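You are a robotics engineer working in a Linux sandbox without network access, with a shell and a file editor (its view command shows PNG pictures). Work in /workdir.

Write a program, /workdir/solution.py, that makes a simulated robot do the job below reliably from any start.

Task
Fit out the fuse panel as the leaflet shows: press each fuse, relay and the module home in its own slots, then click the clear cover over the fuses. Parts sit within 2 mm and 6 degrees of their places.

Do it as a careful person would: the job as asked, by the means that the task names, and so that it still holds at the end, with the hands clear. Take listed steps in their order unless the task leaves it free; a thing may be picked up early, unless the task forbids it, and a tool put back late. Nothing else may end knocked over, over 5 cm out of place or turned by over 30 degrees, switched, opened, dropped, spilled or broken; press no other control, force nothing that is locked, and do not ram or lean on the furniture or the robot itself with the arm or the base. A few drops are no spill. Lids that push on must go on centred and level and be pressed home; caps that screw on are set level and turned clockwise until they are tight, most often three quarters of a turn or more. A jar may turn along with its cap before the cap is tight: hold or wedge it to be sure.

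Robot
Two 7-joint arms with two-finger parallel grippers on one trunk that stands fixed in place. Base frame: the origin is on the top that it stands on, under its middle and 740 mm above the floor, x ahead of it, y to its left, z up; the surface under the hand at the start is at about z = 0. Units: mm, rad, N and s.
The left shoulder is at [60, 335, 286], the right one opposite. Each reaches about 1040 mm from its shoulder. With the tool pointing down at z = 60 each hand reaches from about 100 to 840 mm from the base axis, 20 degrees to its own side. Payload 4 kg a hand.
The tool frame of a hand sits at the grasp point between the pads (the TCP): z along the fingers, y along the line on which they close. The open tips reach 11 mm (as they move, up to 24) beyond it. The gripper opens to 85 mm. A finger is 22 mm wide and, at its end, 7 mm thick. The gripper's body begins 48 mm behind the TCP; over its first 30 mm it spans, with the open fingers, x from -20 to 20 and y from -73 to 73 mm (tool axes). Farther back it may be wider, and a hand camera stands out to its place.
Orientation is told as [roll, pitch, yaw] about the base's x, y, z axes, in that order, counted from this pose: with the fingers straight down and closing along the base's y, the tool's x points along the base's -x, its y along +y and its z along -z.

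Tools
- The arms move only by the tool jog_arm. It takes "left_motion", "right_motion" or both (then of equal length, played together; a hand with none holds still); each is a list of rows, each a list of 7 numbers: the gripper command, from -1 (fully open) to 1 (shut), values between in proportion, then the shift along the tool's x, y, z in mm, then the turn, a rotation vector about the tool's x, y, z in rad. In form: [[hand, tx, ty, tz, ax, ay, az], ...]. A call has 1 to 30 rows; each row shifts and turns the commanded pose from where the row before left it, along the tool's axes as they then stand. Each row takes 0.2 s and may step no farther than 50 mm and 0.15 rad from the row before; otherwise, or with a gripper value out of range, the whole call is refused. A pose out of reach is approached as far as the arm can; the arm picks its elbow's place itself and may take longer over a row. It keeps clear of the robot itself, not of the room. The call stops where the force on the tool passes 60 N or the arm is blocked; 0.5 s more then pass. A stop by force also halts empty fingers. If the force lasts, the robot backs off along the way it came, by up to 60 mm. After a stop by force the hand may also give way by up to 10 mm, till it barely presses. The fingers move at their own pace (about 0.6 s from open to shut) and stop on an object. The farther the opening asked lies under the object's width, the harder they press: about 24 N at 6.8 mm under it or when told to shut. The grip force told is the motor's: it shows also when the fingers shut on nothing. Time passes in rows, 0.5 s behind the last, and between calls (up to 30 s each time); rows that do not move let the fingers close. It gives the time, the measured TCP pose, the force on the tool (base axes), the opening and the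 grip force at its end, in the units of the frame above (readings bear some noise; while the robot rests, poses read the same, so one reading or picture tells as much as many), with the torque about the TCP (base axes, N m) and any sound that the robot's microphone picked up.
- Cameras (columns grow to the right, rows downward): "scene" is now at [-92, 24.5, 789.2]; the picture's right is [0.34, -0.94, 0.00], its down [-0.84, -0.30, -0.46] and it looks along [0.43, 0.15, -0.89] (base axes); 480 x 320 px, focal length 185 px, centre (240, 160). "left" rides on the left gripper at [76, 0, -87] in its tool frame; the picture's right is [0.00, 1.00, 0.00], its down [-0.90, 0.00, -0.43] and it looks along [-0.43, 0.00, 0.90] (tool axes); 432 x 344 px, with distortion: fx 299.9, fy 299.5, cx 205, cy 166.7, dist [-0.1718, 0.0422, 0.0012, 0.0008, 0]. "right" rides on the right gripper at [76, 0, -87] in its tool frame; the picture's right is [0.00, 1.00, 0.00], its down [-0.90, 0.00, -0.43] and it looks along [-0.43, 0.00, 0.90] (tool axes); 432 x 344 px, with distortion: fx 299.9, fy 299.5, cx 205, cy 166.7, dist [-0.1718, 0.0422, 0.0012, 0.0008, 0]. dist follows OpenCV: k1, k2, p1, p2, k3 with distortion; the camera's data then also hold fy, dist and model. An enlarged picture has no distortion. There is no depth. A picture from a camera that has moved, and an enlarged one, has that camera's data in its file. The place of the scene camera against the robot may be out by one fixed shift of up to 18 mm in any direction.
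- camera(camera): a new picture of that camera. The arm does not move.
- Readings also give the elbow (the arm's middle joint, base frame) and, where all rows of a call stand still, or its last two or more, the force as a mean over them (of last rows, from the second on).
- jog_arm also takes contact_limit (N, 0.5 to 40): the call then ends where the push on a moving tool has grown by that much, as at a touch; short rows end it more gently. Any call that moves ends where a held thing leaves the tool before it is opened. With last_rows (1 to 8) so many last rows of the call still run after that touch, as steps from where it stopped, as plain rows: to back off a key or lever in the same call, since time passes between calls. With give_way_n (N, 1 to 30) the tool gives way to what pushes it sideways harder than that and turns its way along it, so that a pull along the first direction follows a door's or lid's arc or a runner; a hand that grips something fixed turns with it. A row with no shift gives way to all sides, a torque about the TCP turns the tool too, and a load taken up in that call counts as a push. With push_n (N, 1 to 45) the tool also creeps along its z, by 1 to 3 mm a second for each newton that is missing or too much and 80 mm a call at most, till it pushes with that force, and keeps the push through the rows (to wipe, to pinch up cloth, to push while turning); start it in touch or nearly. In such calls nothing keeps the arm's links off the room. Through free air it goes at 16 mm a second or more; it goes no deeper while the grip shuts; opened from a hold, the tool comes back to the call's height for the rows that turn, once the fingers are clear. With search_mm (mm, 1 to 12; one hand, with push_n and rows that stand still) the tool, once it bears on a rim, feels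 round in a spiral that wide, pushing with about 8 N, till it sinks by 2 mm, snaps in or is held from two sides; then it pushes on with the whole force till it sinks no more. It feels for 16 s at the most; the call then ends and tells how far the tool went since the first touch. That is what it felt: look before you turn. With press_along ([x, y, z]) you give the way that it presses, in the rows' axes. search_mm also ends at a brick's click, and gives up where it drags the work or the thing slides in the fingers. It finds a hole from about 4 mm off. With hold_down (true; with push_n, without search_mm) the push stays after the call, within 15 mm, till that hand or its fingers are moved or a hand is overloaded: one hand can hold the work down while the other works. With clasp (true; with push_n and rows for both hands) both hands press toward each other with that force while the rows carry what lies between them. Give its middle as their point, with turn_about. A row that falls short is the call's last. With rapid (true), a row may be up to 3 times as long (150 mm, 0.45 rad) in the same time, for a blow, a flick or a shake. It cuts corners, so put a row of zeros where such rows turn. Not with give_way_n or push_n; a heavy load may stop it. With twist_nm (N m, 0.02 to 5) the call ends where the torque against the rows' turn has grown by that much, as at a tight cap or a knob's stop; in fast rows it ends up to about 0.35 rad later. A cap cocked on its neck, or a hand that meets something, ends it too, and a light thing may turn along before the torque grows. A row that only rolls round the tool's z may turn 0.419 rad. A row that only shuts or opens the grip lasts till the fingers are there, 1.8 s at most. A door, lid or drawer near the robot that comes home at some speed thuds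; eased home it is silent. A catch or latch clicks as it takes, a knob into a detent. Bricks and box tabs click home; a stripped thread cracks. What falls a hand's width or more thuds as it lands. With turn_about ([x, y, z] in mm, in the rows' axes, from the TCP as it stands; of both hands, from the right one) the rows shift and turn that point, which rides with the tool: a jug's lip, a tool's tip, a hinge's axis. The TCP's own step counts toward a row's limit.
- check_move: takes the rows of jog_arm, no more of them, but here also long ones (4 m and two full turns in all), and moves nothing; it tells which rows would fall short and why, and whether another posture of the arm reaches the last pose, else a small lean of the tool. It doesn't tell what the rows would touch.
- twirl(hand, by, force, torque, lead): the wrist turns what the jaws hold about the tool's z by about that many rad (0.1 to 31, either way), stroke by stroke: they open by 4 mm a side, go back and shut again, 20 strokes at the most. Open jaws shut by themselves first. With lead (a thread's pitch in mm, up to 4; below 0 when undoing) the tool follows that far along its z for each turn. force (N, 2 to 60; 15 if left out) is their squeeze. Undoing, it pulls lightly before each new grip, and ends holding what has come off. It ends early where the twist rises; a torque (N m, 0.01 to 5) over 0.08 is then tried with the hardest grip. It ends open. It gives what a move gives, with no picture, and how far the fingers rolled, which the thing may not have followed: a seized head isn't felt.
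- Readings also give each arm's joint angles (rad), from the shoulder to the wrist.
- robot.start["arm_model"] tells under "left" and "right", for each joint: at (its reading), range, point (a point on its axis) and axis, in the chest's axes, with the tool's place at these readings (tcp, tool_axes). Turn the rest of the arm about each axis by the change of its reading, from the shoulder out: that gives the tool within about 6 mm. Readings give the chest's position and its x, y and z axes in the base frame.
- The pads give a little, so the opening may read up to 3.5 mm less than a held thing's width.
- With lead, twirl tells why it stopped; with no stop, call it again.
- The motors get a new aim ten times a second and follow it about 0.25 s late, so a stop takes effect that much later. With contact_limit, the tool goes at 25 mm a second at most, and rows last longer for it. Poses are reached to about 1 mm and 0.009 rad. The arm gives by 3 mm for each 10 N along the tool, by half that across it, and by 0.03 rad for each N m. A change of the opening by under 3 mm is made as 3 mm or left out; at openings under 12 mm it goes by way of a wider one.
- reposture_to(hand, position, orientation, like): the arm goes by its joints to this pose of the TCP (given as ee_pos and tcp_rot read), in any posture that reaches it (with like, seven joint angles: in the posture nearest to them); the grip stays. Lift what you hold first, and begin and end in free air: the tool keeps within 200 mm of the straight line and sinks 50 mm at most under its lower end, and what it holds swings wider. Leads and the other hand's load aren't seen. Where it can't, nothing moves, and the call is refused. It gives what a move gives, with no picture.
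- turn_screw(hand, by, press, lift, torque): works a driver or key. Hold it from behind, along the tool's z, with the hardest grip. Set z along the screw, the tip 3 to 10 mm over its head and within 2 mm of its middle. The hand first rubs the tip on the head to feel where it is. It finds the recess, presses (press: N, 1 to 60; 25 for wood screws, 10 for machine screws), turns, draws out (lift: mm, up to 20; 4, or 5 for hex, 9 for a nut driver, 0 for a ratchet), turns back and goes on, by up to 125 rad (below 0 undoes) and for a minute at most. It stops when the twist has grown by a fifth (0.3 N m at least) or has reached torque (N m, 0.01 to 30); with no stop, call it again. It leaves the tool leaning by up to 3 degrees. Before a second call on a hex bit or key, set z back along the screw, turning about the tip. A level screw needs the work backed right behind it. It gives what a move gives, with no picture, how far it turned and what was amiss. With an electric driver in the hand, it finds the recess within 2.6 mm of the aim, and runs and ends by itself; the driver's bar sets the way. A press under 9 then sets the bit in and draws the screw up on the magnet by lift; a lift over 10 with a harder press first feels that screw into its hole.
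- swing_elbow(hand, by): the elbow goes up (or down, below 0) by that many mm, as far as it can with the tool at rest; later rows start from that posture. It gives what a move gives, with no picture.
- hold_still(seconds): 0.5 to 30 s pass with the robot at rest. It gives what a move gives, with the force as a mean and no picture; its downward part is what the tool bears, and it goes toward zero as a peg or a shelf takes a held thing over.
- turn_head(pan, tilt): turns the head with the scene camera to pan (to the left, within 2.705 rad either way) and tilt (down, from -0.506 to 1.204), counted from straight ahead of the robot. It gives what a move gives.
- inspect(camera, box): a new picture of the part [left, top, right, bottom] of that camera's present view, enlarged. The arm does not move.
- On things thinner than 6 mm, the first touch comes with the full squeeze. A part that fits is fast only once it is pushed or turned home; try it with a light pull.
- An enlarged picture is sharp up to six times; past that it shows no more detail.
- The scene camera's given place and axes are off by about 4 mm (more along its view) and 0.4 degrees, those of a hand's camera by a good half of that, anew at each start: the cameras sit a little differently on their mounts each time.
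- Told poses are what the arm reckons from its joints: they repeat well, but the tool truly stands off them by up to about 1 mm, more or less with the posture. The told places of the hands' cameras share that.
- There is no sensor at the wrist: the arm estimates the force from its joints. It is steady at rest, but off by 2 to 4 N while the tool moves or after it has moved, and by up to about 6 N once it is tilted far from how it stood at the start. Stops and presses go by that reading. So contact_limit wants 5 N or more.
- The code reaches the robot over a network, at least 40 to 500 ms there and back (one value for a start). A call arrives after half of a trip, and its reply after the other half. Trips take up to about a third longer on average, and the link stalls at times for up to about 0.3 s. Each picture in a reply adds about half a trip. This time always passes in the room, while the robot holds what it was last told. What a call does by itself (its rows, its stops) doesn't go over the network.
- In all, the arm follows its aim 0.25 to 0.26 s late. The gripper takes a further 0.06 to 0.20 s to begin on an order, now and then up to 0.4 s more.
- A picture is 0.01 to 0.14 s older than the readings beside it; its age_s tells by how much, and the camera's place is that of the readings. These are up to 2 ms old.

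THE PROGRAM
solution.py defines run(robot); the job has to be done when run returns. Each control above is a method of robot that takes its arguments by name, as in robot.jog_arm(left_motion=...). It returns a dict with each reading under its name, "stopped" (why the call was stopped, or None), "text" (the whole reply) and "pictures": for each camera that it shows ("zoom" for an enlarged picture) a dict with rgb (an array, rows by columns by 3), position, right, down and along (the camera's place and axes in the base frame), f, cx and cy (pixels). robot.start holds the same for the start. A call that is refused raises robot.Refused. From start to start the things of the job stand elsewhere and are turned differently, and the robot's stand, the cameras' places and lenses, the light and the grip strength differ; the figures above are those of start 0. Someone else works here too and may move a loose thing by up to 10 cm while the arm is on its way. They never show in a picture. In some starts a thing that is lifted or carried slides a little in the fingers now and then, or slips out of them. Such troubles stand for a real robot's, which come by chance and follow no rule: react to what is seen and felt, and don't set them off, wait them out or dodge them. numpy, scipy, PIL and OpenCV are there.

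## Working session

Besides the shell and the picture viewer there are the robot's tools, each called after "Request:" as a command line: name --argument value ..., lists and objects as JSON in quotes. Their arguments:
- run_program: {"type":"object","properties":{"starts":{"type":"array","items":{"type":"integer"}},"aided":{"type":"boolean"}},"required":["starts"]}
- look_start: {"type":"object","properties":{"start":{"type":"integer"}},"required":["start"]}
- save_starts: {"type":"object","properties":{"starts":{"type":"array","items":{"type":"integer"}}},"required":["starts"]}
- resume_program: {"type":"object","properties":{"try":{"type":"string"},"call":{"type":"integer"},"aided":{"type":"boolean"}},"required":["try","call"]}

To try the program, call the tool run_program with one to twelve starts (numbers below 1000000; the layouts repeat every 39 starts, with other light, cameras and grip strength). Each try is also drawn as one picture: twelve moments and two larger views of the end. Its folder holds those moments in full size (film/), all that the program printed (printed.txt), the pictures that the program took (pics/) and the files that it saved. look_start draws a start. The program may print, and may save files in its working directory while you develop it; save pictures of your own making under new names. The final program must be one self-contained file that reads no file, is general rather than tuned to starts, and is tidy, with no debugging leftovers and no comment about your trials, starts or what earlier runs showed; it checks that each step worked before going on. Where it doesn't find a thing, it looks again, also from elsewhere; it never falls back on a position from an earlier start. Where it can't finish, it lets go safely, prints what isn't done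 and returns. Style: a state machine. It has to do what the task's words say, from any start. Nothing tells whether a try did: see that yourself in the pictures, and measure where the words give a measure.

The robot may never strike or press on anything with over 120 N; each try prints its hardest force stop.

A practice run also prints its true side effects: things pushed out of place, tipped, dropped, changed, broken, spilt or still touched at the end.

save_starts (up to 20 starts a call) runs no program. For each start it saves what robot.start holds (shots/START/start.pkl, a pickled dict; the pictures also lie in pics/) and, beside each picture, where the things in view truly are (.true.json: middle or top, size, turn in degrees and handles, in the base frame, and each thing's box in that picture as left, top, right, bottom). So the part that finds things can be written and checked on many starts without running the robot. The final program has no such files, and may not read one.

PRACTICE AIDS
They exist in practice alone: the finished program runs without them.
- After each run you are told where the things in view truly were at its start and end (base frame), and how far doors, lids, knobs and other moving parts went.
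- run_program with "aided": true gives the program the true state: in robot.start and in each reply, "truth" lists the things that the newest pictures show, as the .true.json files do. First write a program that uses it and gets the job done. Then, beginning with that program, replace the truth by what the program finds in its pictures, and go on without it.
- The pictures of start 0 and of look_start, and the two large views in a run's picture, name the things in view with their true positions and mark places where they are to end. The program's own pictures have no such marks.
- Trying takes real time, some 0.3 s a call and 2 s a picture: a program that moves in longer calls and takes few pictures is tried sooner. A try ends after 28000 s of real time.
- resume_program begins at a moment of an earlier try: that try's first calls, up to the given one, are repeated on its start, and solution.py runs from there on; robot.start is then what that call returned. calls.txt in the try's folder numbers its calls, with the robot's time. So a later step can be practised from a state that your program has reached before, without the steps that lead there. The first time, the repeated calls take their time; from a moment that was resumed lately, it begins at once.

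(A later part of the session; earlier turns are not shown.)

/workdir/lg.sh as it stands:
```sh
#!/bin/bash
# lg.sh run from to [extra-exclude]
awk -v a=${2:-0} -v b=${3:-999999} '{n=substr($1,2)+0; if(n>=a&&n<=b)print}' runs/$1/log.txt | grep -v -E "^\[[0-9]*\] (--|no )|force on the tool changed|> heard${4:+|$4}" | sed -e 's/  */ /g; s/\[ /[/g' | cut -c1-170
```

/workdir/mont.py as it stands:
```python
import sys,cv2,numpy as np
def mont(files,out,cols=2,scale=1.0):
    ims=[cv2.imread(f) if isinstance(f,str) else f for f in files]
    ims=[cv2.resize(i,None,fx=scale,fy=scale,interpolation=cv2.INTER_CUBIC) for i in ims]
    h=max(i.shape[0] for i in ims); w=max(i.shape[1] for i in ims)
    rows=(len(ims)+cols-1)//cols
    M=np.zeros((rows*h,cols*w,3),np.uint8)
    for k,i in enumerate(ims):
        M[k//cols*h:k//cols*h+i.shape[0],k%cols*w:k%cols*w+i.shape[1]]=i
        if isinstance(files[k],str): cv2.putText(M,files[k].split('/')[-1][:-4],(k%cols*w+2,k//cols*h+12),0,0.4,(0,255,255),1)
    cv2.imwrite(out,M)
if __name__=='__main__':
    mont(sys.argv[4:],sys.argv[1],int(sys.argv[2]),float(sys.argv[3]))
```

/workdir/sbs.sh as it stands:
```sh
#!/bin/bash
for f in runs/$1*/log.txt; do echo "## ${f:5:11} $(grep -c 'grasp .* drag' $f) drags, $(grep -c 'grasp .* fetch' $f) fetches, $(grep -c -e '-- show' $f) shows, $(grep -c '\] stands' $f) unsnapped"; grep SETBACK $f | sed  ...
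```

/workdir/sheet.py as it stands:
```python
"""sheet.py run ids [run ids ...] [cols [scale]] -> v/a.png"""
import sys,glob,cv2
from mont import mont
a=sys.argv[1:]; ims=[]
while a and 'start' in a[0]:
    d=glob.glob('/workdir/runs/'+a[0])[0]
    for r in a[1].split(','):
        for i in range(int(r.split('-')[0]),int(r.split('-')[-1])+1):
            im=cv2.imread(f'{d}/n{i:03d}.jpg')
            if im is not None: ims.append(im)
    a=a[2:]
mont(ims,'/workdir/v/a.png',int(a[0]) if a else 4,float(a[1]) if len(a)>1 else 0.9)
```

Request:
run_program --starts '[20,21,22,23,24,25,26,27,28]'

```text
start 20: the program ran to its end; ended at 1188 s after 851 calls; force stops 0; side effects: none; picture: runs/037_start20/film.png
truly, at the start (base frame, mm): red fuse middle [363.0, 463.0, 2.0], turned -100.0 degrees; green fuse middle [271.0, 250.0, 6.0], turned -80.0 degrees; blue fuse middle [363.0, 95.0, 2.0], turned 122.0 degrees; purple fuse middle [320.0, 424.0, 2.0], turned 80.0 degrees; black relay middle [246.0, -166.0, 14.0], turned 8.0 degrees; blue relay middle [333.0, -195.0, 14.0], turned 2.0 degrees; black relay middle [406.0, 25.0, 14.0], turned 156.0 degrees; flasher relay middle [445.0, 154.0, 15.0], turned -108.0 degrees; ignition module middle [444.0, -39.0, 12.0], turned -93.0 degrees; fuse cover middle [424.0, 258.0, 18.0], turned -89.0 degrees; ignition holder middle [377.0, -52.0, 7.0], turned -90.0 degrees; relay holder middle [264.0, -62.0, 7.0], turned -90.0 degrees; fuse panel leaflet middle [593.0, 170.0, 133.0], turned -89.0 degrees; red banded input gear middle [312.0, -252.0, 10.0], turned -90.0 degrees; fuse holder middle [268.0, 333.0, 7.0], turned -90.0 degrees; red scrap tray middle [265.0, 855.0, 13.0], turned -90.0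 degrees
truly, at the end (base frame, mm): red fuse middle [260.0, 210.0, 32.0], turned 90.0 degrees; orange fuse middle [260.0, 183.0, 32.0], turned 90.0 degrees; blue fuse middle [234.0, 183.0, 32.0], turned 90.0 degrees; purple fuse middle [234.0, 156.0, 32.0], turned 90.0 degrees; black relay middle [307.0, 118.0, 30.0], turned -90.0 degrees; blue relay middle [307.0, 164.0, 30.0], turned -90.0 degrees; black relay middle [307.0, 210.0, 30.0], turned -90.0 degrees; flasher relay middle [307.0, 68.0, 34.0], turned -89.0 degrees; ignition module middle [249.0, 82.0, 39.0], turned -90.0 degrees; fuse cover middle [245.0, 183.0, 40.0], turned -90.0 degrees; output shaft middle [442.0, -379.0, 59.0], turned -90.0 degrees; blue banded output gear middle [267.0, -707.0, 10.0], turned -90.0 degrees; large knurled nut middle [432.0, -467.0, 8.0], turned 180.0 degrees; white banded output gear middle [372.0, -717.0, 10.0], turned -90.0 degrees; ball bearing middle [347.0, -397.0, 5.0], turned -90.0 degrees; ball bearing middle [272.0, -397.0, 5.0], turned -90.0 degrees
The fuse panel is fitted out.

start 21: the program ran to its end; ended at 1397 s after 929 calls; force stops 0; side effects: none; picture: runs/037_start21/film.png
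truly, at the start (base frame, mm): orange fuse middle [308.0, -223.0, 2.0], turned 169.0 degrees; yellow fuse middle [358.0, -251.0, 2.0], turned -19.0 degrees; black relay middle [389.0, -157.0, 14.0], turned -30.0 degrees; blue relay middle [415.0, -250.0, 14.0], turned -72.0 degrees; flasher relay middle [414.0, -335.0, 15.0], turned -179.0 degrees; fuse cover middle [356.0, 75.0, 18.0], turned 129.0 degrees; fuse panel leaflet middle [565.0, -243.0, 133.0], turned -89.0 degrees; ignition holder middle [327.0, -402.0, 7.0], turned -90.0 degrees; input shaft middle [392.0, -675.0, 59.0], turned -90.0 degrees; output shaft middle [392.0, -729.0, 59.0], turned -90.0 degrees; relay holder middle [214.0, -412.0, 7.0], turned -90.0 degrees; red banded input gear middle [262.0, -602.0, 10.0], turned -90.0 degrees; shaft block middle [392.0, -702.0, 12.0], turned -90.0 degrees; yellow banded input gear middle [307.0, -667.0, 10.0], turned -90.0 degrees; fuse holder middle [218.0, -17.0, 7.0], turned -90.0 degrees
truly, at the end (base frame, mm): red fuse middle [210.0, -140.0, 32.0], turned 90.0 degrees; orange fuse middle [210.0, -167.0, 32.0], turned 90.0 degrees; yellow fuse middle [184.0, -140.0, 32.0], turned 90.0 degrees; blue fuse middle [184.0, -167.0, 32.0], turned 90.0 degrees; black relay middle [257.0, -140.0, 30.0], turned -90.0 degrees; blue relay middle [257.0, -186.0, 30.0], turned -90.0 degrees; black relay middle [257.0, -232.0, 30.0], turned -90.0 degrees; flasher relay middle [257.0, -282.0, 34.0], turned -90.0 degrees; ignition module middle [199.0, -268.0, 39.0], turned -90.0 degrees; fuse cover middle [195.0, -167.0, 40.0], turned 90.0 degrees; input shaft middle [392.0, -675.0, 59.0], turned -90.0 degrees; output shaft middle [392.0, -729.0, 59.0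], turned -90.0 degrees; red banded input gear middle [262.0, -602.0, 10.0], turned -90.0 degrees; yellow banded input gear middle [307.0, -667.0, 10.0], turned -90.0 degrees; red scrap tray middle [215.0, 505.0, 13.0], turned -90.0 degrees; blue banded input gear middle [217.0, -672.0, 10.0], turned -90.0 degrees
The fuse panel is fitted out.

start 22: the program ran to its end; ended at 1172 s after 727 calls; force stops 0; side effects: none; picture: runs/037_start22/film.png
truly, at the start (base frame, mm): red fuse middle [467.0, 541.0, 2.0], turned 172.0 degrees; orange fuse middle [382.0, 430.0, 2.0], turned 74.0 degrees; green fuse middle [391.0, 494.0, 2.0], turned -63.0 degrees; yellow fuse middle [421.0, 420.0, 2.0], turned 74.0 degrees; black relay middle [173.0, 20.0, 14.0], turned 116.0 degrees; blue relay middle [455.0, 163.0, 14.0], turned 61.0 degrees; black relay middle [457.0, 68.0, 14.0], turned 17.0 degrees; flasher relay middle [382.0, 41.0, 15.0], turned 3.0 degrees; ignition module middle [157.0, 154.0, 12.0], turned 107.0 degrees; fuse cover middle [410.0, 279.0, 18.0], turned -28.0 degrees; input shaft middle [442.0, -125.0, 59.0], turned -90.0 degrees; red banded input gear middle [312.0, -52.0, 10.0], turned -90.0 degrees; ignition holder middle [377.0, 148.0, 7.0], turned -90.0 degrees; yellow banded input gear middle [357.0, -117.0, 10.0], turned -90.0 degrees; output shaft middle [442.0, -179.0, 59.0], turned -90.0 degrees; relay holder middle [264.0, 138.0, 7.0], turned -90.0 degrees
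truly, at the end (base frame, mm): red fuse middle [260.0, 410.0, 32.0], turned 90.0 degrees; orange fuse middle [260.0, 383.0, 32.0], turned 90.0 degrees; green fuse middle [260.0, 356.0, 32.0], turned 90.0 degrees; yellow fuse middle [234.0, 410.0, 32.0], turned 90.0 degrees; blue fuse middle [234.0, 383.0, 32.0], turned 90.0 degrees; black relay middle [307.0, 410.0, 30.0], turned -91.0 degrees; blue relay middle [307.0, 364.0, 30.0], turned -90.0 degrees; black relay middle [307.0, 318.0, 30.0], turned -91.0 degrees; flasher relay middle [307.0, 268.0, 34.0], turned -91.0 degrees; ignition module middle [249.0, 282.0, 39.0], turned -90.0 degrees; fuse cover middle [245.0, 383.0, 40.0], turned 90.0 degrees; fuse holder middle [268.0, 533.0, 7.0], turned -90.0 degrees; yellow banded output gear middle [272.0, -612.0, 10.0], turned -90.0 degrees; blue banded output gear middle [267.0, -507.0, 10.0], turned -90.0 degrees; white banded output gear middle [372.0, -517.0, 10.0], turned -90.0 degrees; bearing plate middle [462.0, -536.0, 6.0], turned -90.0 degrees
The fuse panel is fitted out.

start 23: the program ran to its end; ended at 1151 s after 767 calls; force stops 0; side effects: none; picture: runs/037_start23/film.png
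truly, at the start (base frame, mm): orange fuse middle [375.0, 405.0, 2.0], turned -147.0 degrees; yellow fuse middle [376.0, 21.0, 2.0], turned 144.0 degrees; black relay middle [341.0, -158.0, 14.0], turned -171.0 degrees; blue relay middle [86.0, 25.0, 14.0], turned -82.0 degrees; black relay middle [405.0, 89.0, 14.0], turned 92.0 degrees; flasher relay middle [396.0, 174.0, 15.0], turned 10.0 degrees; ignition module middle [465.0, 209.0, 12.0], turned -110.0 degrees; fuse cover middle [402.0, 309.0, 18.0], turned -82.0 degrees; ignition holder middle [377.0, -52.0, 7.0], turned -90.0 degrees; relay holder middle [264.0, -62.0, 7.0], turned -90.0 degrees; fuse panel leaflet middle [626.0, 130.0, 133.0], turned -91.0 degrees; fuse holder middle [268.0, 333.0, 7.0], turned -90.0 degrees; red banded input gear middle [312.0, -252.0, 10.0], turned -90.0 degrees; input shaft middle [442.0, -325.0, 59.0], turned -90.0 degrees; yellow banded input gear middle [357.0, -317.0, 10.0], turned -90.0 degrees
truly, at the end (base frame, mm): red fuse middle [260.0, 210.0, 32.0], turned 90.0 degrees; orange fuse middle [260.0, 183.0, 32.0], turned 90.0 degrees; blue fuse middle [234.0, 183.0, 32.0], turned 90.0 degrees; black relay middle [307.0, 118.0, 30.0], turned -90.0 degrees; blue relay middle [307.0, 164.0, 30.0], turned -90.0 degrees; black relay middle [307.0, 210.0, 30.0], turned -90.0 degrees; flasher relay middle [307.0, 68.0, 34.0], turned -90.0 degrees; ignition module middle [249.0, 82.0, 39.0], turned -90.0 degrees; fuse cover middle [245.0, 183.0, 40.0], turned -90.0 degrees; output shaft middle [442.0, -379.0, 59.0], turned -90.0 degrees; blue banded output gear middle [267.0, -707.0, 10.0], turned -90.0 degrees; large knurled nut middle [432.0, -467.0, 8.0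], turned 180.0 degrees; white banded output gear middle [372.0, -717.0, 10.0], turned -90.0 degrees; ball bearing middle [347.0, -397.0, 5.0], turned -90.0 degrees; ball bearing middle [272.0, -397.0, 5.0], turned -90.0 degrees; input shaft middle [442.0, -325.0, 59.0], turned -90.0 degrees
The fuse panel is fitted out.

start 24: the program ran to its end; ended at 1564 s after 1326 calls; force stops 0; side effects: none; picture: runs/037_start24/film.png
truly, at the start (base frame, mm): red fuse middle [380.0, 568.0, 2.0], turned 159.0 degrees; yellow fuse middle [451.0, 373.0, 2.0], turned -26.0 degrees; blue fuse middle [316.0, 628.0, 2.0], turned 120.0 degrees; purple fuse middle [402.0, 439.0, 2.0], turned -9.0 degrees; black relay middle [414.0, 54.0, 14.0], turned 123.0 degrees; blue relay middle [373.0, 474.0, 14.0], turned -96.0 degrees; black relay middle [299.0, 45.0, 14.0], turned 144.0 degrees; flasher relay middle [190.0, 348.0, 15.0], turned 85.0 degrees; ignition module middle [382.0, 345.0, 12.0], turned -92.0 degrees; fuse cover middle [449.0, 275.0, 18.0], turned 86.0 degrees; ignition holder middle [377.0, 148.0, 7.0], turned -90.0 degrees; red banded input gear middle [312.0, -52.0, 10.0], turned -90.0 degrees; input shaft middle [442.0, -125.0, 59.0], turned -90.0 degrees; relay holder middle [264.0, 138.0, 7.0], turned -90.0 degrees; yellow banded input gear middle [357.0, -117.0, 10.0], turned -90.0 degrees; output shaft middle [442.0, -179.0, 59.0], turned -90.0 degrees
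truly, at the end (base frame, mm): red fuse middle [260.0, 410.0, 32.0], turned 90.0 degrees; green fuse middle [260.0, 356.0, 32.0], turned 90.0 degrees; yellow fuse middle [234.0, 410.0, 32.0], turned 90.0 degrees; blue fuse middle [234.0, 383.0, 32.0], turned 90.0 degrees; purple fuse middle [234.0, 356.0, 32.0], turned 90.0 degrees; black relay middle [307.0, 318.0, 30.0], turned -90.0 degrees; blue relay middle [400.0, 437.0, 14.0], turned -164.0 degrees; black relay middle [307.0, 410.0, 30.0], turned -91.0 degrees; flasher relay middle [307.0, 268.0, 34.0], turned -90.0 degrees; ignition module middle [249.0, 282.0, 39.0], turned -90.0 degrees; fuse cover middle [245.0, 383.0, 40.0], turned -90.0 degrees; fuse holder middle [268.0, 533.0, 7.0], turned -90.0 degrees; yellow banded output gear middle [272.0, -612.0, 10.0], turned -90.0 degrees; blue banded output gear middle [267.0, -507.0, 10.0], turned -90.0 degrees; white banded output gear middle [372.0, -517.0, 10.0], turned -90.0 degrees; bearing plate middle [462.0, -536.0, 6.0], turned -90.0 degrees
Not done: blue relay (BEAM)

start 25: the program ran to its end; ended at 1204 s after 937 calls; force stops 0; side effects: none; picture: runs/037_start25/film.png
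truly, at the start (base frame, mm): red fuse middle [409.0, 216.0, 2.0], turned 85.0 degrees; purple fuse middle [422.0, 165.0, 2.0], turned -123.0 degrees; black relay middle [131.0, -92.0, 14.0], turned 166.0 degrees; blue relay middle [457.0, -99.0, 14.0], turned -39.0 degrees; black relay middle [90.0, 117.0, 14.0], turned 49.0 degrees; flasher relay middle [368.0, -169.0, 15.0], turned -178.0 degrees; ignition module middle [299.0, -166.0, 12.0], turned 113.0 degrees; fuse cover middle [414.0, 67.0, 18.0], turned -125.0 degrees; ignition holder middle [377.0, -52.0, 7.0], turned -90.0 degrees; fuse panel leaflet middle [607.0, 74.0, 133.0], turned -93.0 degrees; relay holder middle [264.0, -62.0, 7.0], turned -90.0 degrees; input shaft middle [442.0, -325.0, 59.0], turned -90.0 degrees; red banded input gear middle [312.0, -252.0, 10.0], turned -90.0 degrees; yellow banded input gear middle [357.0, -317.0, 10.0], turned -90.0 degrees; output shaft middle [442.0, -379.0, 59.0], turned -90.0 degrees; fuse holder middle [268.0, 333.0, 7.0], turned -90.0 degrees
truly, at the end (base frame, mm): red fuse middle [260.0, 210.0, 32.0], turned 90.0 degrees; orange fuse middle [260.0, 183.0, 32.0], turned -90.0 degrees; yellow fuse middle [234.0, 210.0, 32.0], turned 90.0 degrees; blue fuse middle [234.0, 183.0, 32.0], turned 90.0 degrees; purple fuse middle [234.0, 156.0, 32.0], turned 90.0 degrees; black relay middle [307.0, 210.0, 30.0], turned -90.0 degrees; blue relay middle [307.0, 164.0, 30.0], turned -91.0 degrees; black relay middle [307.0, 118.0, 30.0], turned -90.0 degrees; flasher relay middle [307.0, 68.0, 34.0], turned -90.0 degrees; ignition module middle [249.0, 82.0, 39.0], turned -90.0 degrees; fuse cover middle [245.0, 183.0, 40.0], turned 90.0 degrees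; output shaft middle [442.0, -379.0, 59.0], turned -90.0 degrees; blue banded output gear middle [267.0, -707.0, 10.0], turned -90.0 degrees; large knurled nut middle [432.0, -467.0, 8.0], turned 180.0 degrees; white banded output gear middle [372.0, -717.0, 10.0], turned -90.0 degrees; ball bearing middle [347.0, -397.0, 5.0], turned -90.0 degrees
The fuse panel is fitted out.

start 26: the program ran to its end; ended at 3592 s after 3043 calls; force stops 0; side effects: unit rack was pushed out of place; picture: runs/037_start26/film.png
truly, at the start (base frame, mm): black relay middle [378.0, 39.0, 14.0], turned 67.0 degrees; blue relay middle [120.0, 55.0, 14.0], turned 63.0 degrees; black relay middle [120.0, -175.0, 14.0], turned 94.0 degrees; flasher relay middle [331.0, -191.0, 15.0], turned -50.0 degrees; ignition module middle [358.0, 118.0, 12.0], turned 157.0 degrees; fuse cover middle [337.0, 286.0, 18.0], turned -113.0 degrees; fuse panel leaflet middle [542.0, 27.0, 133.0], turned -87.0 degrees; ignition holder middle [327.0, -102.0, 7.0], turned -90.0 degrees; input shaft middle [392.0, -375.0, 59.0], turned -90.0 degrees; relay holder middle [214.0, -112.0, 7.0], turned -90.0 degrees; red banded input gear middle [262.0, -302.0, 10.0], turned -90.0 degrees; fuse holder middle [218.0, 283.0, 7.0], turned -90.0 degrees; output shaft middle [392.0, -429.0, 59.0], turned -90.0 degrees; yellow banded input gear middle [307.0, -367.0, 10.0], turned -90.0 degrees; shaft block middle [392.0, -402.0, 12.0], turned -90.0 degrees; blue banded input gear middle [217.0, -372.0, 10.0], turned -90.0 degrees
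truly, at the end (base frame, mm): black relay middle [257.0, 160.0, 30.0], turned -90.0 degrees; blue relay middle [257.0, 114.0, 30.0], turned -90.0 degrees; black relay middle [257.0, 68.0, 30.0], turned -90.0 degrees; flasher relay middle [257.0, 18.0, 34.0], turned -91.0 degrees; ignition module middle [199.0, 32.0, 39.0], turned -90.0 degrees; fuse cover middle [353.0, 1.0, 18.0], turned 131.0 degrees; output shaft middle [392.0, -429.0, 59.0], turned -90.0 degrees; large knurled nut middle [382.0, -517.0, 8.0], turned 180.0 degrees; input shaft middle [392.0, -375.0, 59.0], turned -90.0 degrees; ball bearing middle [297.0, -447.0, 5.0], turned -90.0 degrees; ball bearing middle [222.0, -447.0, 5.0], turned -90.0 degrees; gearbox leaflet middle [580.0, -592.0, 133.0], turned -90.0 degrees; shaft block middle [392.0, -402.0, 12.0], turned -90.0 degrees; yellow banded input gear middle [307.0, -367.0, 10.0], turned -90.0 degrees; white banded output gear middle [322.0, -767.0, 10.0], turned -90.0 degrees; blue banded output gear middle [217.0, -757.0, 10.0], turned -90.0 degrees
Not done: fuse cover

start 27: the program ran to its end; ended at 1072 s after 727 calls; force stops 0; side effects: none; picture: runs/037_start27/film.png
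truly, at the start (base frame, mm): orange fuse middle [359.0, 411.0, 2.0], turned -21.0 degrees; blue fuse middle [406.0, 461.0, 2.0], turned -102.0 degrees; purple fuse middle [505.0, 228.0, 2.0], turned -55.0 degrees; black relay middle [248.0, -75.0, 14.0], turned -109.0 degrees; blue relay middle [390.0, 217.0, 14.0], turned 74.0 degrees; black relay middle [455.0, 23.0, 14.0], turned 31.0 degrees; flasher relay middle [75.0, 143.0, 15.0], turned 55.0 degrees; ignition module middle [448.0, 155.0, 12.0], turned 81.0 degrees; fuse cover middle [415.0, 309.0, 18.0], turned 124.0 degrees; ignition holder middle [377.0, 48.0, 7.0], turned -90.0 degrees; relay holder middle [264.0, 38.0, 7.0], turned -90.0 degrees; fuse holder middle [268.0, 433.0, 7.0], turned -90.0 degrees; red banded input gear middle [312.0, -152.0, 10.0], turned -90.0 degrees; fuse panel leaflet middle [624.0, 218.0, 133.0], turned -91.0 degrees; input shaft middle [442.0, -225.0, 59.0], turned -90.0 degrees; yellow banded input gear middle [357.0, -217.0, 10.0], turned -90.0 degrees
truly, at the end (base frame, mm): orange fuse middle [260.0, 283.0, 32.0], turned 90.0 degrees; blue fuse middle [234.0, 283.0, 32.0], turned 90.0 degrees; purple fuse middle [234.0, 256.0, 32.0], turned 90.0 degrees; black relay middle [307.0, 310.0, 30.0], turned -89.0 degrees; blue relay middle [307.0, 264.0, 30.0], turned -90.0 degrees; black relay middle [307.0, 218.0, 30.0], turned -89.0 degrees; flasher relay middle [307.0, 168.0, 34.0], turned -90.0 degrees; ignition module middle [249.0, 182.0, 39.0], turned -90.0 degrees; fuse cover middle [245.0, 283.0, 40.0], turned 90.0 degrees; blue banded output gear middle [267.0, -607.0, 10.0], turned -90.0 degrees; white banded output gear middle [372.0, -617.0, 10.0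], turned -90.0 degrees; fuse holder middle [268.0, 433.0, 7.0], turned -90.0 degrees; yellow banded output gear middle [272.0, -712.0, 10.0], turned -90.0 degrees; bearing plate middle [462.0, -636.0, 6.0], turned -90.0 degrees; large knurled nut middle [432.0, -367.0, 8.0], turned 180.0 degrees; output shaft middle [442.0, -279.0, 59.0], turned -90.0 degrees
The fuse panel is fitted out.

start 28: the program ran to its end; ended at 1641 s after 966 calls; force stops 0; side effects: none; picture: runs/037_start28/film.png
truly, at the start (base frame, mm): red fuse middle [384.0, 248.0, 2.0], turned -24.0 degrees; orange fuse middle [349.0, 339.0, 2.0], turned -114.0 degrees; blue fuse middle [322.0, 140.0, 2.0], turned 120.0 degrees; purple fuse middle [368.0, 161.0, 2.0], turned 53.0 degrees; black relay middle [102.0, -77.0, 14.0], turned 159.0 degrees; blue relay middle [35.0, 122.0, 14.0], turned 171.0 degrees; black relay middle [293.0, 74.0, 17.0], turned 0.0 degrees; flasher relay middle [303.0, 254.0, 15.0], turned 4.0 degrees; ignition module middle [184.0, -130.0, 12.0], turned -29.0 degrees; fuse cover middle [58.0, 445.0, 18.0], turned -145.0 degrees; ignition holder middle [327.0, -2.0, 7.0], turned -90.0 degrees; fuse panel leaflet middle [555.0, 145.0, 133.0], turned -91.0 degrees; relay holder middle [214.0, -12.0, 7.0], turned -90.0 degrees; red banded input gear middle [262.0, -202.0, 10.0], turned -90.0 degrees; input shaft middle [392.0, -275.0, 59.0], turned -90.0 degrees; fuse holder middle [218.0, 383.0, 7.0], turned -90.0 degrees
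truly, at the end (base frame, mm): red fuse middle [210.0, 260.0, 32.0], turned 90.0 degrees; orange fuse middle [210.0, 233.0, 32.0], turned 90.0 degrees; green fuse middle [210.0, 206.0, 32.0], turned 90.0 degrees; blue fuse middle [184.0, 233.0, 32.0], turned 90.0 degrees; black relay middle [257.0, 260.0, 30.0], turned -90.0 degrees; blue relay middle [257.0, 214.0, 30.0], turned -91.0 degrees; black relay middle [257.0, 168.0, 30.0], turned -90.0 degrees; flasher relay middle [257.0, 118.0, 34.0], turned -90.0 degrees; ignition module middle [199.0, 132.0, 39.0], turned -90.0 degrees; fuse cover middle [195.0, 233.0, 40.0], turned 90.0 degrees; white banded output gear middle [322.0, -667.0, 10.0], turned -90.0 degrees; blue banded output gear middle [217.0, -657.0, 10.0], turned -90.0 degrees; bearing plate middle [412.0, -686.0, 6.0], turned -90.0 degrees; large knurled nut middle [382.0, -417.0, 8.0], turned 180.0 degrees; gearbox leaflet middle [581.0, -492.0, 133.0], turned -90.0 degrees; output shaft middle [392.0, -329.0, 59.0], turned -90.0 degrees
The fuse panel is fitted out.
```

```bash
cd /workdir; ./sbs.sh 037 | uniq -f1 -c | cut -c1-150 | head -90
```

```text
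      1 ## 037_start20 8 drags, 2 fetches, 1 shows, 0 unsnapped
      1 ## 037_start21 2 drags, 4 fetches, 1 shows, 0 unsnapped
      1 [633] black relay pick the part is no longer there
      1 ## 037_start22 0 drags, 2 fetches, 2 shows, 0 unsnapped
      1 ## 037_start23 2 drags, 4 fetches, 1 shows, 0 unsnapped
      1 [571] black relay pick the part is no longer there
      1 ## 037_start24 0 drags, 26 fetches, 1 shows, 0 unsnapped
      1 ## 037_start25 1 drags, 4 fetches, 2 shows, 0 unsnapped
      1 [166] orange fuse hand_over the right DROP@12
      1 [202] orange fuse plug the left DROP@11
      1 [437] blue fuse plug the right DROP@6
      1 [551] black relay hand_over the right DROP@21
      1 [743] ignition module hand_over the left DROP@4
      1 [843] flasher relay pick the part is no longer there
      1 ## 037_start26 19 drags, 3 fetches, 3 shows, 1 unsnapped
      1 [123] red fuse hand_over too little of the part stands out of the fingers
      1 [149] red fuse pick the part did not come up with the hand
      1 [299] green fuse plug the part sits badly in the fingers
      1 [329] green fuse hand_over too little of the part stands out of the fingers
      1 [418] yellow fuse put_down the right DROP@14
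      1 [477] yellow fuse plug the right DROP@8
      1 [618] purple fuse plug the part sits badly in the fingers
      1 [659] purple fuse plug the right DROP@16
      1 [1004] fuse cover show the left DROP@15
      1 [1139] fuse cover approach there is no way to take the part
      3 [1306] fuse cover pick the fingers did not shut on the part
      1 ## 037_start27 0 drags, 4 fetches, 1 shows, 0 unsnapped
      1 ## 037_start28 4 drags, 5 fetches, 1 shows, 0 unsnapped
      1 [296] yellow fuse pick the part is no longer there
```

```bash
cd /workdir && n=$(grep -m1 "===== blue relay" runs/037_start24/log.txt | tr -d '[' | cut -d']' -f1); grep "FOUND relay blue" runs/037_start24/log.txt | head -1| cut -c1-150; ./lg.sh 037_start24 $n $((n+90)) 'pads' | head -40; echo;  ./lg.sh 037_start26 975 1320 'pads' | head -70
```

```text
[35] FOUND relay blue [222.86   0.59 153.  ] p=1.07 [374. 480.  14.] #8 s=0.84 k=0.72 [372.56 466.55  13.94 -91.07   4.07  -4.22]
[643] pressed -0.37 ['snap']
[643] ===== blue relay (BEAM)
[644] grasp left fetch 5.56 28.0 40.0 0.64
[647] above #171 s=0.88 k=0.76 [0.23 1.13 -0.48 0.12 -0.06 0.07]
[652] width 27.9 [0.1 1. 1.3] 40.9 [0.24 -0.12 -0.03] [-0.53 0.61 -0.1 2.17 0.12 0.38 -1.14]
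[660] ===== blue relay (BEAM)
[664] FOUND relay blue [223.06 0.49 172. ] p=0.87 [405. 438. 14.] #172 s=0.85 k=0.77 [391.84 433.66 13.78 -77.49 57.12 -56.11]
[665] grasp left fetch 5.56 28.0 40.0 0.64
[668] above #173 s=0.89 k=0.78 [-0.33 0.64 -0.05 -0.17 -0.05 -0.07]
[673] width 27.9 [-0.4 0.4 0.3] 40.6 [0.59 0.12 0.23] [-0.56 0.66 -0.36 2.11 0.49 0.47 -0.48]
[681] ===== blue relay (BEAM)
[685] FOUND relay blue [222.44 0.5 165. ] p=0.90 [406. 438. 14.] #174 s=0.85 k=0.78 [392.93 433.87 13.83 -77.31 57.57 -56.72]
[686] grasp left fetch 5.56 28.0 40.0 0.64
[689] above #175 s=0.88 k=0.77 [0.18 0.86 -0.41 -0.11 -0.09 0.04]
[694] width 27.9 [-1.6 0.1 1.1] 41.0 [0.11 -0.43 -0.27] [-0.58 0.67 -0.38 2.1 0.5 0.48 -0.47]
[702] ===== blue relay (BEAM)
[706] FOUND relay blue [222.95 0.5 177. ] p=0.90 [405. 438. 14.] #176 s=0.86 k=0.79 [392.02 433.95 13.86 -77.28 57.72 -56.65]
[707] grasp left fetch 5.56 28.0 40.0 0.64
[710] above #177 s=0.88 k=0.78 [-0.09 1.38 0. -0.2 -0.1 -0.02]
[715] width 27.9 [0. -0.8 1.5] 40.8 [0.2 0.15 -0.45] [-0.57 0.66 -0.36 2.11 0.49 0.47 -0.46]
[723] ===== blue relay (BEAM)
[727] FOUND relay blue [222.75 0.51 158. ] p=0.87 [405. 438. 14.] #178 s=0.84 k=0.77 [391.79 433.9 13.39 -77.31 57.23 -56.25]
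[728] grasp left fetch 5.56 28.0 40.0 0.64
[731] above #179 s=0.89 k=0.78 [-0.17 0.69 -0.19 -0.34 -0.14 -0.12]

[975] pressed -0.29 ['snap']
[975] ===== fuse cover
[979] grasp left plug 0 8.0 20.0 0.31
[982] above #233 s=0.89 k=0.84 [-0.04 -0.68 -0.01 -1.04 -0.44 0.26]
[987] width 8.0 [2.1 -1.3 0. ] 22.2 [0.32 -0.52 -0.47] [0.34 0.47 0.24 2.39 -0.35 0.31 -0.95]
[995] held left grey [28.57 0.19 109. ] #235 s=0.55 k=0.44 [0.08 0.21 -0.26 0.41 -0.17 0.02]
[995] own ref c=0.63 #236 s=0.68 k=0.56 [0.01 0.27 1.43 -0.46 0.01 -0.13]
[1001] own c=0.11/0.63 #237 s=0.15 k=0.43 [0. 0. 0. 0. 0. 0.]
[1004] > stopped in row 15 (left hand): the held thing left the tool; the commanded pose is now the measured one
[1004] SETBACK fuse cover show the left hand did not get where it was sent (stopped in row 15 (left hand): the held thing left the tool; the commanded pose is now the mea
[1006] ===== fuse cover
[1139] FOUND cover grey [210. 0.27 60. ] p=-0.05 [513. 459. 34.] #272 s=0.63 k=0.89 [515.48 474.96 31.34 78.32 72.7 -56.53]
[1139] SETBACK fuse cover approach there is no way to take the part
[1141] ===== fuse cover
[1296] FOUND cover grey [60. 0.02 104. ] p=0.14 [338. -16. 28.] #323 s=0.73 k=0.32 [331.91 -19.58 14.71 -29.98 -10.2 -141.65]
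[1297] grasp left plug 0 8.0 20.0 0.28
[1300] above #324 s=0.57 k=0.16 [0.28 -1.02 2.65 -0.58 -1.45 0.03]
[1305] width 0.0 [2.5 -1.8 -1.2] 17.4 [-0.15 -0.23 0.04] [0.01 1.05 -1. 1.72 0.51 0.87 -0.14]
[1306] SETBACK fuse cover pick the fingers did not shut on the part
[1308] ===== fuse cover
```

```bash
cd /workdir && ./lg.sh 037_start26 1306 3100 'pads|=====|stopped in row' | cut -c1-135 | head -60; grep -E "(no|FOUND) cover" runs/037_start26/log.txt | sed -e 's/  */ /g; s/\[ /[/g' | awk '{for(i=1;i<=NF;i++){if($i~/^s=/)s=substr($i,3)} if(s>0.5)print}' | cut -c1-140 | head -24
```

```text
[1306] SETBACK fuse cover pick the fingers did not shut on the part
[1410] FOUND cover grey [34.74 0.21 90. ] p=0.15 [329. -15. 25.] #346 s=0.57 k=0.00 [330.09 -15.47 41.47 54.47 -169.35 -1.27]
[1413] grasp left drag 9 0 0.0 0.0
[1416] above #347 s=0.58 k=0.31 [-4.82 -5.71 33.16 -0.09 -179.55 -2.67]
[1418] grasp left plug 0 8.0 20.0 0.32
[1421] above #348 s=0.80 k=0.00 [3.08 0.35 22.75 -0.06 -157.67 -0.29]
[1423] grasp left drag 9 0 0.0 0.01
[1426] above #349 s=0.78 k=0.00 [0.37 0.78 -0.84 -0.91 -1.29 -0.07]
[1429] drag [28.28 28.28 0. ]
[1541] FOUND cover grey [33.75 0.16 97. ] p=0.19 [351. -2. 18.] #373 s=0.82 k=0.00 [356.88 1.98 32.92 159.59 54.32 -34.8 ]
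[1544] grasp left drag 9 0 0.0 0.01
[1547] above #374 s=0.84 k=0.00 [1.36 0.86 -2.23 0.62 -0.85 -0.14]
[1550] drag [5.74 13.86 0. ]
[1666] FOUND cover grey [34.29 0.21 98. ] p=0.17 [350. -2. 18.] #400 s=0.80 k=0.00 [356.59 2.02 32.09 50.73 -147.88 9.63]
[1669] grasp left drag 9 0 0.0 0.0
[1672] above #401 s=0.85 k=0.00 [-1.54 -1.13 -2.35 1.08 -0.09 0.51]
[1675] drag [5.74 13.86 0. ]
[1791] FOUND cover grey [35. 0.24 101. ] p=0.17 [350. -2. 18.] #427 s=0.78 k=0.00 [356.35 2.16 32.44 50.79 -147.92 9.65]
[1794] grasp left drag 9 0 0.0 0.01
[1797] above #428 s=0.86 k=0.00 [-1.8 -1.02 -2.88 1.02 0.81 0.61]
[1800] drag [5.74 13.86 0. ]
[1864] untwist right [-1.81 0.28 -1.34 1.62 0.27 1.45 -0.25]
[1865] untwisted [-1.23 0.1 -0.53 1.63 0.05 1.41 0. ]
[1914] FOUND cover grey [33.6 0.25 101. ] p=0.16 [350. -1. 18.] #453 s=0.79 k=0.00 [355.91 2.95 32.5 159.91 54.77 -35.2 ]
[1917] grasp left drag 9 0 0.0 0.01
[1920] above #454 s=0.79 k=0.00 [1.97 0.92 -2.32 -0.63 0.41 0.29]
[1923] drag [5.74 13.86 0. ]
[1967] untwist left [-1.83 0.37 -1.46 1.63 0.36 1.48 -0.36]
[1968] untwisted [-1.25 0.11 -0.54 1.64 0.05 1.41 0. ]
[2038] FOUND cover grey [33.91 0.23 98. ] p=0.16 [349. -1. 18.] #480 s=0.78 k=0.00 [355.94 3.01 32.23 160.5 55.17 -35.15]
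[2041] grasp left drag 9 0 0.0 0.01
[2044] above #481 s=0.83 k=0.00 [1.76 0.96 -1.78 -1.2 -0.13 0.67]
[2047] drag [5.74 13.86 0. ]
[2112] untwist right [-1.82 0.35 -1.42 1.62 0.34 1.48 -0.33]
[2113] untwisted [-1.24 0.12 -0.54 1.63 0.06 1.42 -0.01]
[2163] FOUND cover grey [32.31 0.24 110. ] p=0.17 [350. -1. 18.] #508 s=0.79 k=0.00 [355.74 3.18 32.52 159.75 54.63 -35.07]
[2166] grasp left drag 9 0 0.0 0.01
[2170] above #509 s=0.84 k=0.00 [2.04 1.12 -1.46 -0.08 1.1 -0.12]
[2173] drag [5.74 13.86 0. ]
[2287] FOUND cover grey [33.6 0.24 106. ] p=0.17 [349. -0. 18.] #534 s=0.79 k=0.00 [355.52 3.68 32.59 50.66 -147.93 10.95]
[2290] grasp left drag 9 0 0.0 0.01
[2294] above #535 s=0.81 k=0.00 [-1.52 -1.01 -2.4 0.3 0.02 0.31]
[2297] drag [5.74 13.86 0. ]
[2362] untwist right [-1.83 0.33 -1.42 1.62 0.32 1.47 -0.31]
[2363] untwisted [-1.27 0.1 -0.56 1.63 0.05 1.42 0. ]
[2411] FOUND cover grey [32.5 0.23 103. ] p=0.16 [349. 0. 18.] #560 s=0.79 k=0.00 [355.23 4.12 32.56 51.07 -147.73 10.4 ]
[2412] grasp right drag 9 0 0.0 0.0
[2415] above #561 s=0.78 k=0.00 [-0.46 -0.45 0.82 0.41 0.47 0.11]
[2418] drag [-0. -60. 0.]
[2434] FOUND cover grey [33.33 0.28 128. ] p=0.16 [344. -46. 31.] #565 s=0.61 k=0.14 [342.79 -46.89 11.11 -1.34 -0.07 -142.25]
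[2437] grasp left plug 0 8.0 20.0 0.29
[2440] above #566 s=0.68 k=0.26 [-1.24 0.61 0.35 0.18 0.88 0.01]
[2445] width 0.0 [1.8 -2.4 -0.8] 18.6 [0.45 -0.42 -0.27] [1.03 0.69 0.18 1.75 -0.17 0.72 0.15]
[2446] SETBACK fuse cover pick the fingers did not shut on the part
[2460] FOUND cover grey [45. 0.14 115. ] p=0.23 [345. -46. 20.] #569 s=0.79 k=0.00 [345.22 -45.6 36.71 58.19 -169.99 -0.78]
[2461] grasp left drag 9 0 0.0 0.0
[2464] above #570 s=0.83 k=0.00 [0.08 -0.3 0.31 0.28 0.05 0.1 ]
[2467] drag [-0. -15. 0.]
[2595] FOUND cover grey [33.1 0.22 132. ] p=0.23 [344. -55. 20.] #605 s=0.70 k=0.00 [345.56 -54.46 35.52 -169.81 -58.37 0.08]
[2598] grasp left drag 9 0 0.0 0.0
[32] no cover grey [348. 0.07 70. ] p=-0.03 [201. 161. 33.] #8 s=0.53 k=0.35 [202.57 159.8 13.67 -8.82 2.47 87.84]
[44] FOUND cover grey [60. 0.06 94. ] p=0.21 [338. 287. 19.] #17 s=0.76 k=0.73 [338.09 287.68 0.66 1.45 0.39 -23.78]
[1018] no cover grey [45. 0.15 136. ] p=0.18 [337. -18. 24.] #240 s=0.51 k=0.35 [334.44 -24.66 8.55 -19.66 17.15 37.02]
[1023] no cover grey [204. 0.12 80. ] p=0.00 [262. 140. 19.] #242 s=0.82 k=0.00 [258.33 140.36 28.96 2.27 -171.64 3.02]
[1065] no cover grey [210. 0.03 61. ] p=-0.00 [186. 139. 47.] #253 s=0.54 k=0.32 [188.41 140.93 23.18 0.82 -0.49 -0.03]
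[1116] no cover grey [65.45 0.08 140. ] p=-0.02 [483. 212. 26.] #261 s=0.80 k=0.00 [481.91 209.04 12.74 -8.86 12.66 92.03]
[1134] no cover grey [60. 0.01 105. ] p=0.04 [333. -18. 20.] #270 s=0.56 k=0.30 [334.54 -17.67 2.64 5.23 0.75 -144.12]
[1139] FOUND cover grey [210. 0.27 60. ] p=-0.05 [513. 459. 34.] #272 s=0.63 k=0.89 [515.48 474.96 31.34 78.32 72.7 -56.53]
[1148] no cover grey [208.8 0.29 43. ] p=-0.01 [515. 476. 19.] #273 s=0.58 k=0.00 [514.34 476.54 -0.64 -1. 1.83 -179.95]
[1156] no cover grey [210. 0.28 58. ] p=-0.02 [511. 474. 32.] #275 s=0.79 k=0.00 [493.78 475.54 27.98 4.27 90.39 3.86]
[1204] no cover grey [120. 0.01 107. ] p=0.04 [333. -18. 20.] #286 s=0.56 k=0.30 [334.61 -17.4 2.41 0.96 -4.59 35.72]
[1240] no cover grey [60. 0.07 151. ] p=-0.01 [447. 225. 49.] #294 s=0.54 k=0.74 [463.3 228.03 46.37 76.48 -58.13 -37.09]
[1247] no cover grey [192. 0.17 30. ] p=-0.01 [484. 694. 49.] #298 s=0.55 k=0.43 [487.21 676.69 44.86 -11.7 120.1 122.4 ]
[1248] no cover None [42.22 0.26 102. ] p=0.00 [486. 650. 46.] #299 s=0.73 k=0.00 [475.17 659.9 41.59 76.63 37.78 45.55]
[1253] no cover None [51.82 0.25 89. ] p=0.00 [483. 211. 18.] #301 s=0.80 k=0.00 [482.66 214.6 34.81 123.8 -117.3 15.91]
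[1285] no cover grey [211.58 0.11 84. ] p=-0.13 [264. 100. 21.] #318 s=0.63 k=0.00 [263.52 99.22 35.01 -2.8 -171.95 -4.2 ]
[1289] no cover None [204. 0.06 85. ] p=0.00 [63. 320. 28.] #319 s=0.54 k=0.00 [68.35 303.89 24.32 -69.14 57.41 94.61]
[1296] FOUND cover grey [60. 0.02 104. ] p=0.14 [338. -16. 28.] #323 s=0.73 k=0.32 [331.91 -19.58 14.71 -29.98 -10.2 -141.65]
[1320] no cover grey [41.25 0.14 117. ] p=0.07 [334. -18. 18.] #327 s=0.68 k=0.00 [338.86 -13.95 34.56 162.84 51.33 -29.53]
[1325] no cover grey [240. 0.04 80. ] p=-0.05 [269. 12. 30.] #329 s=0.54 k=0.00 [273.63 12.52 48.92 4.56 -170.48 7.09]
[1380] no cover grey [211.2 0.29 43. ] p=0.00 [518. 476. 19.] #340 s=0.81 k=0.00 [517.79 476.78 -0.77 1.63 -0.02 -0.17]
[1410] FOUND cover grey [34.74 0.21 90. ] p=0.15 [329. -15. 25.] #346 s=0.57 k=0.00 [330.09 -15.47 41.47 54.47 -169.35 -1.27]
[1450] no cover grey [240. 0.04 72. ] p=-0.07 [269. 12. 30.] #355 s=0.54 k=0.00 [273.16 12.72 48.4 4.18 -170.27 6.85]
[1484] no cover grey [300. 0.02 41. ] p=-0.00 [187. 52. 49.] #363 s=0.55 k=0.43 [187.52 48.79 24.91 -2.3 1.01 -0.06]
```

```bash
cd /workdir && python sheet.py 037_start26 235,240,323,324,348,349,374,401,565,566,570,605 4 0.9
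```

```text
(no output)
```

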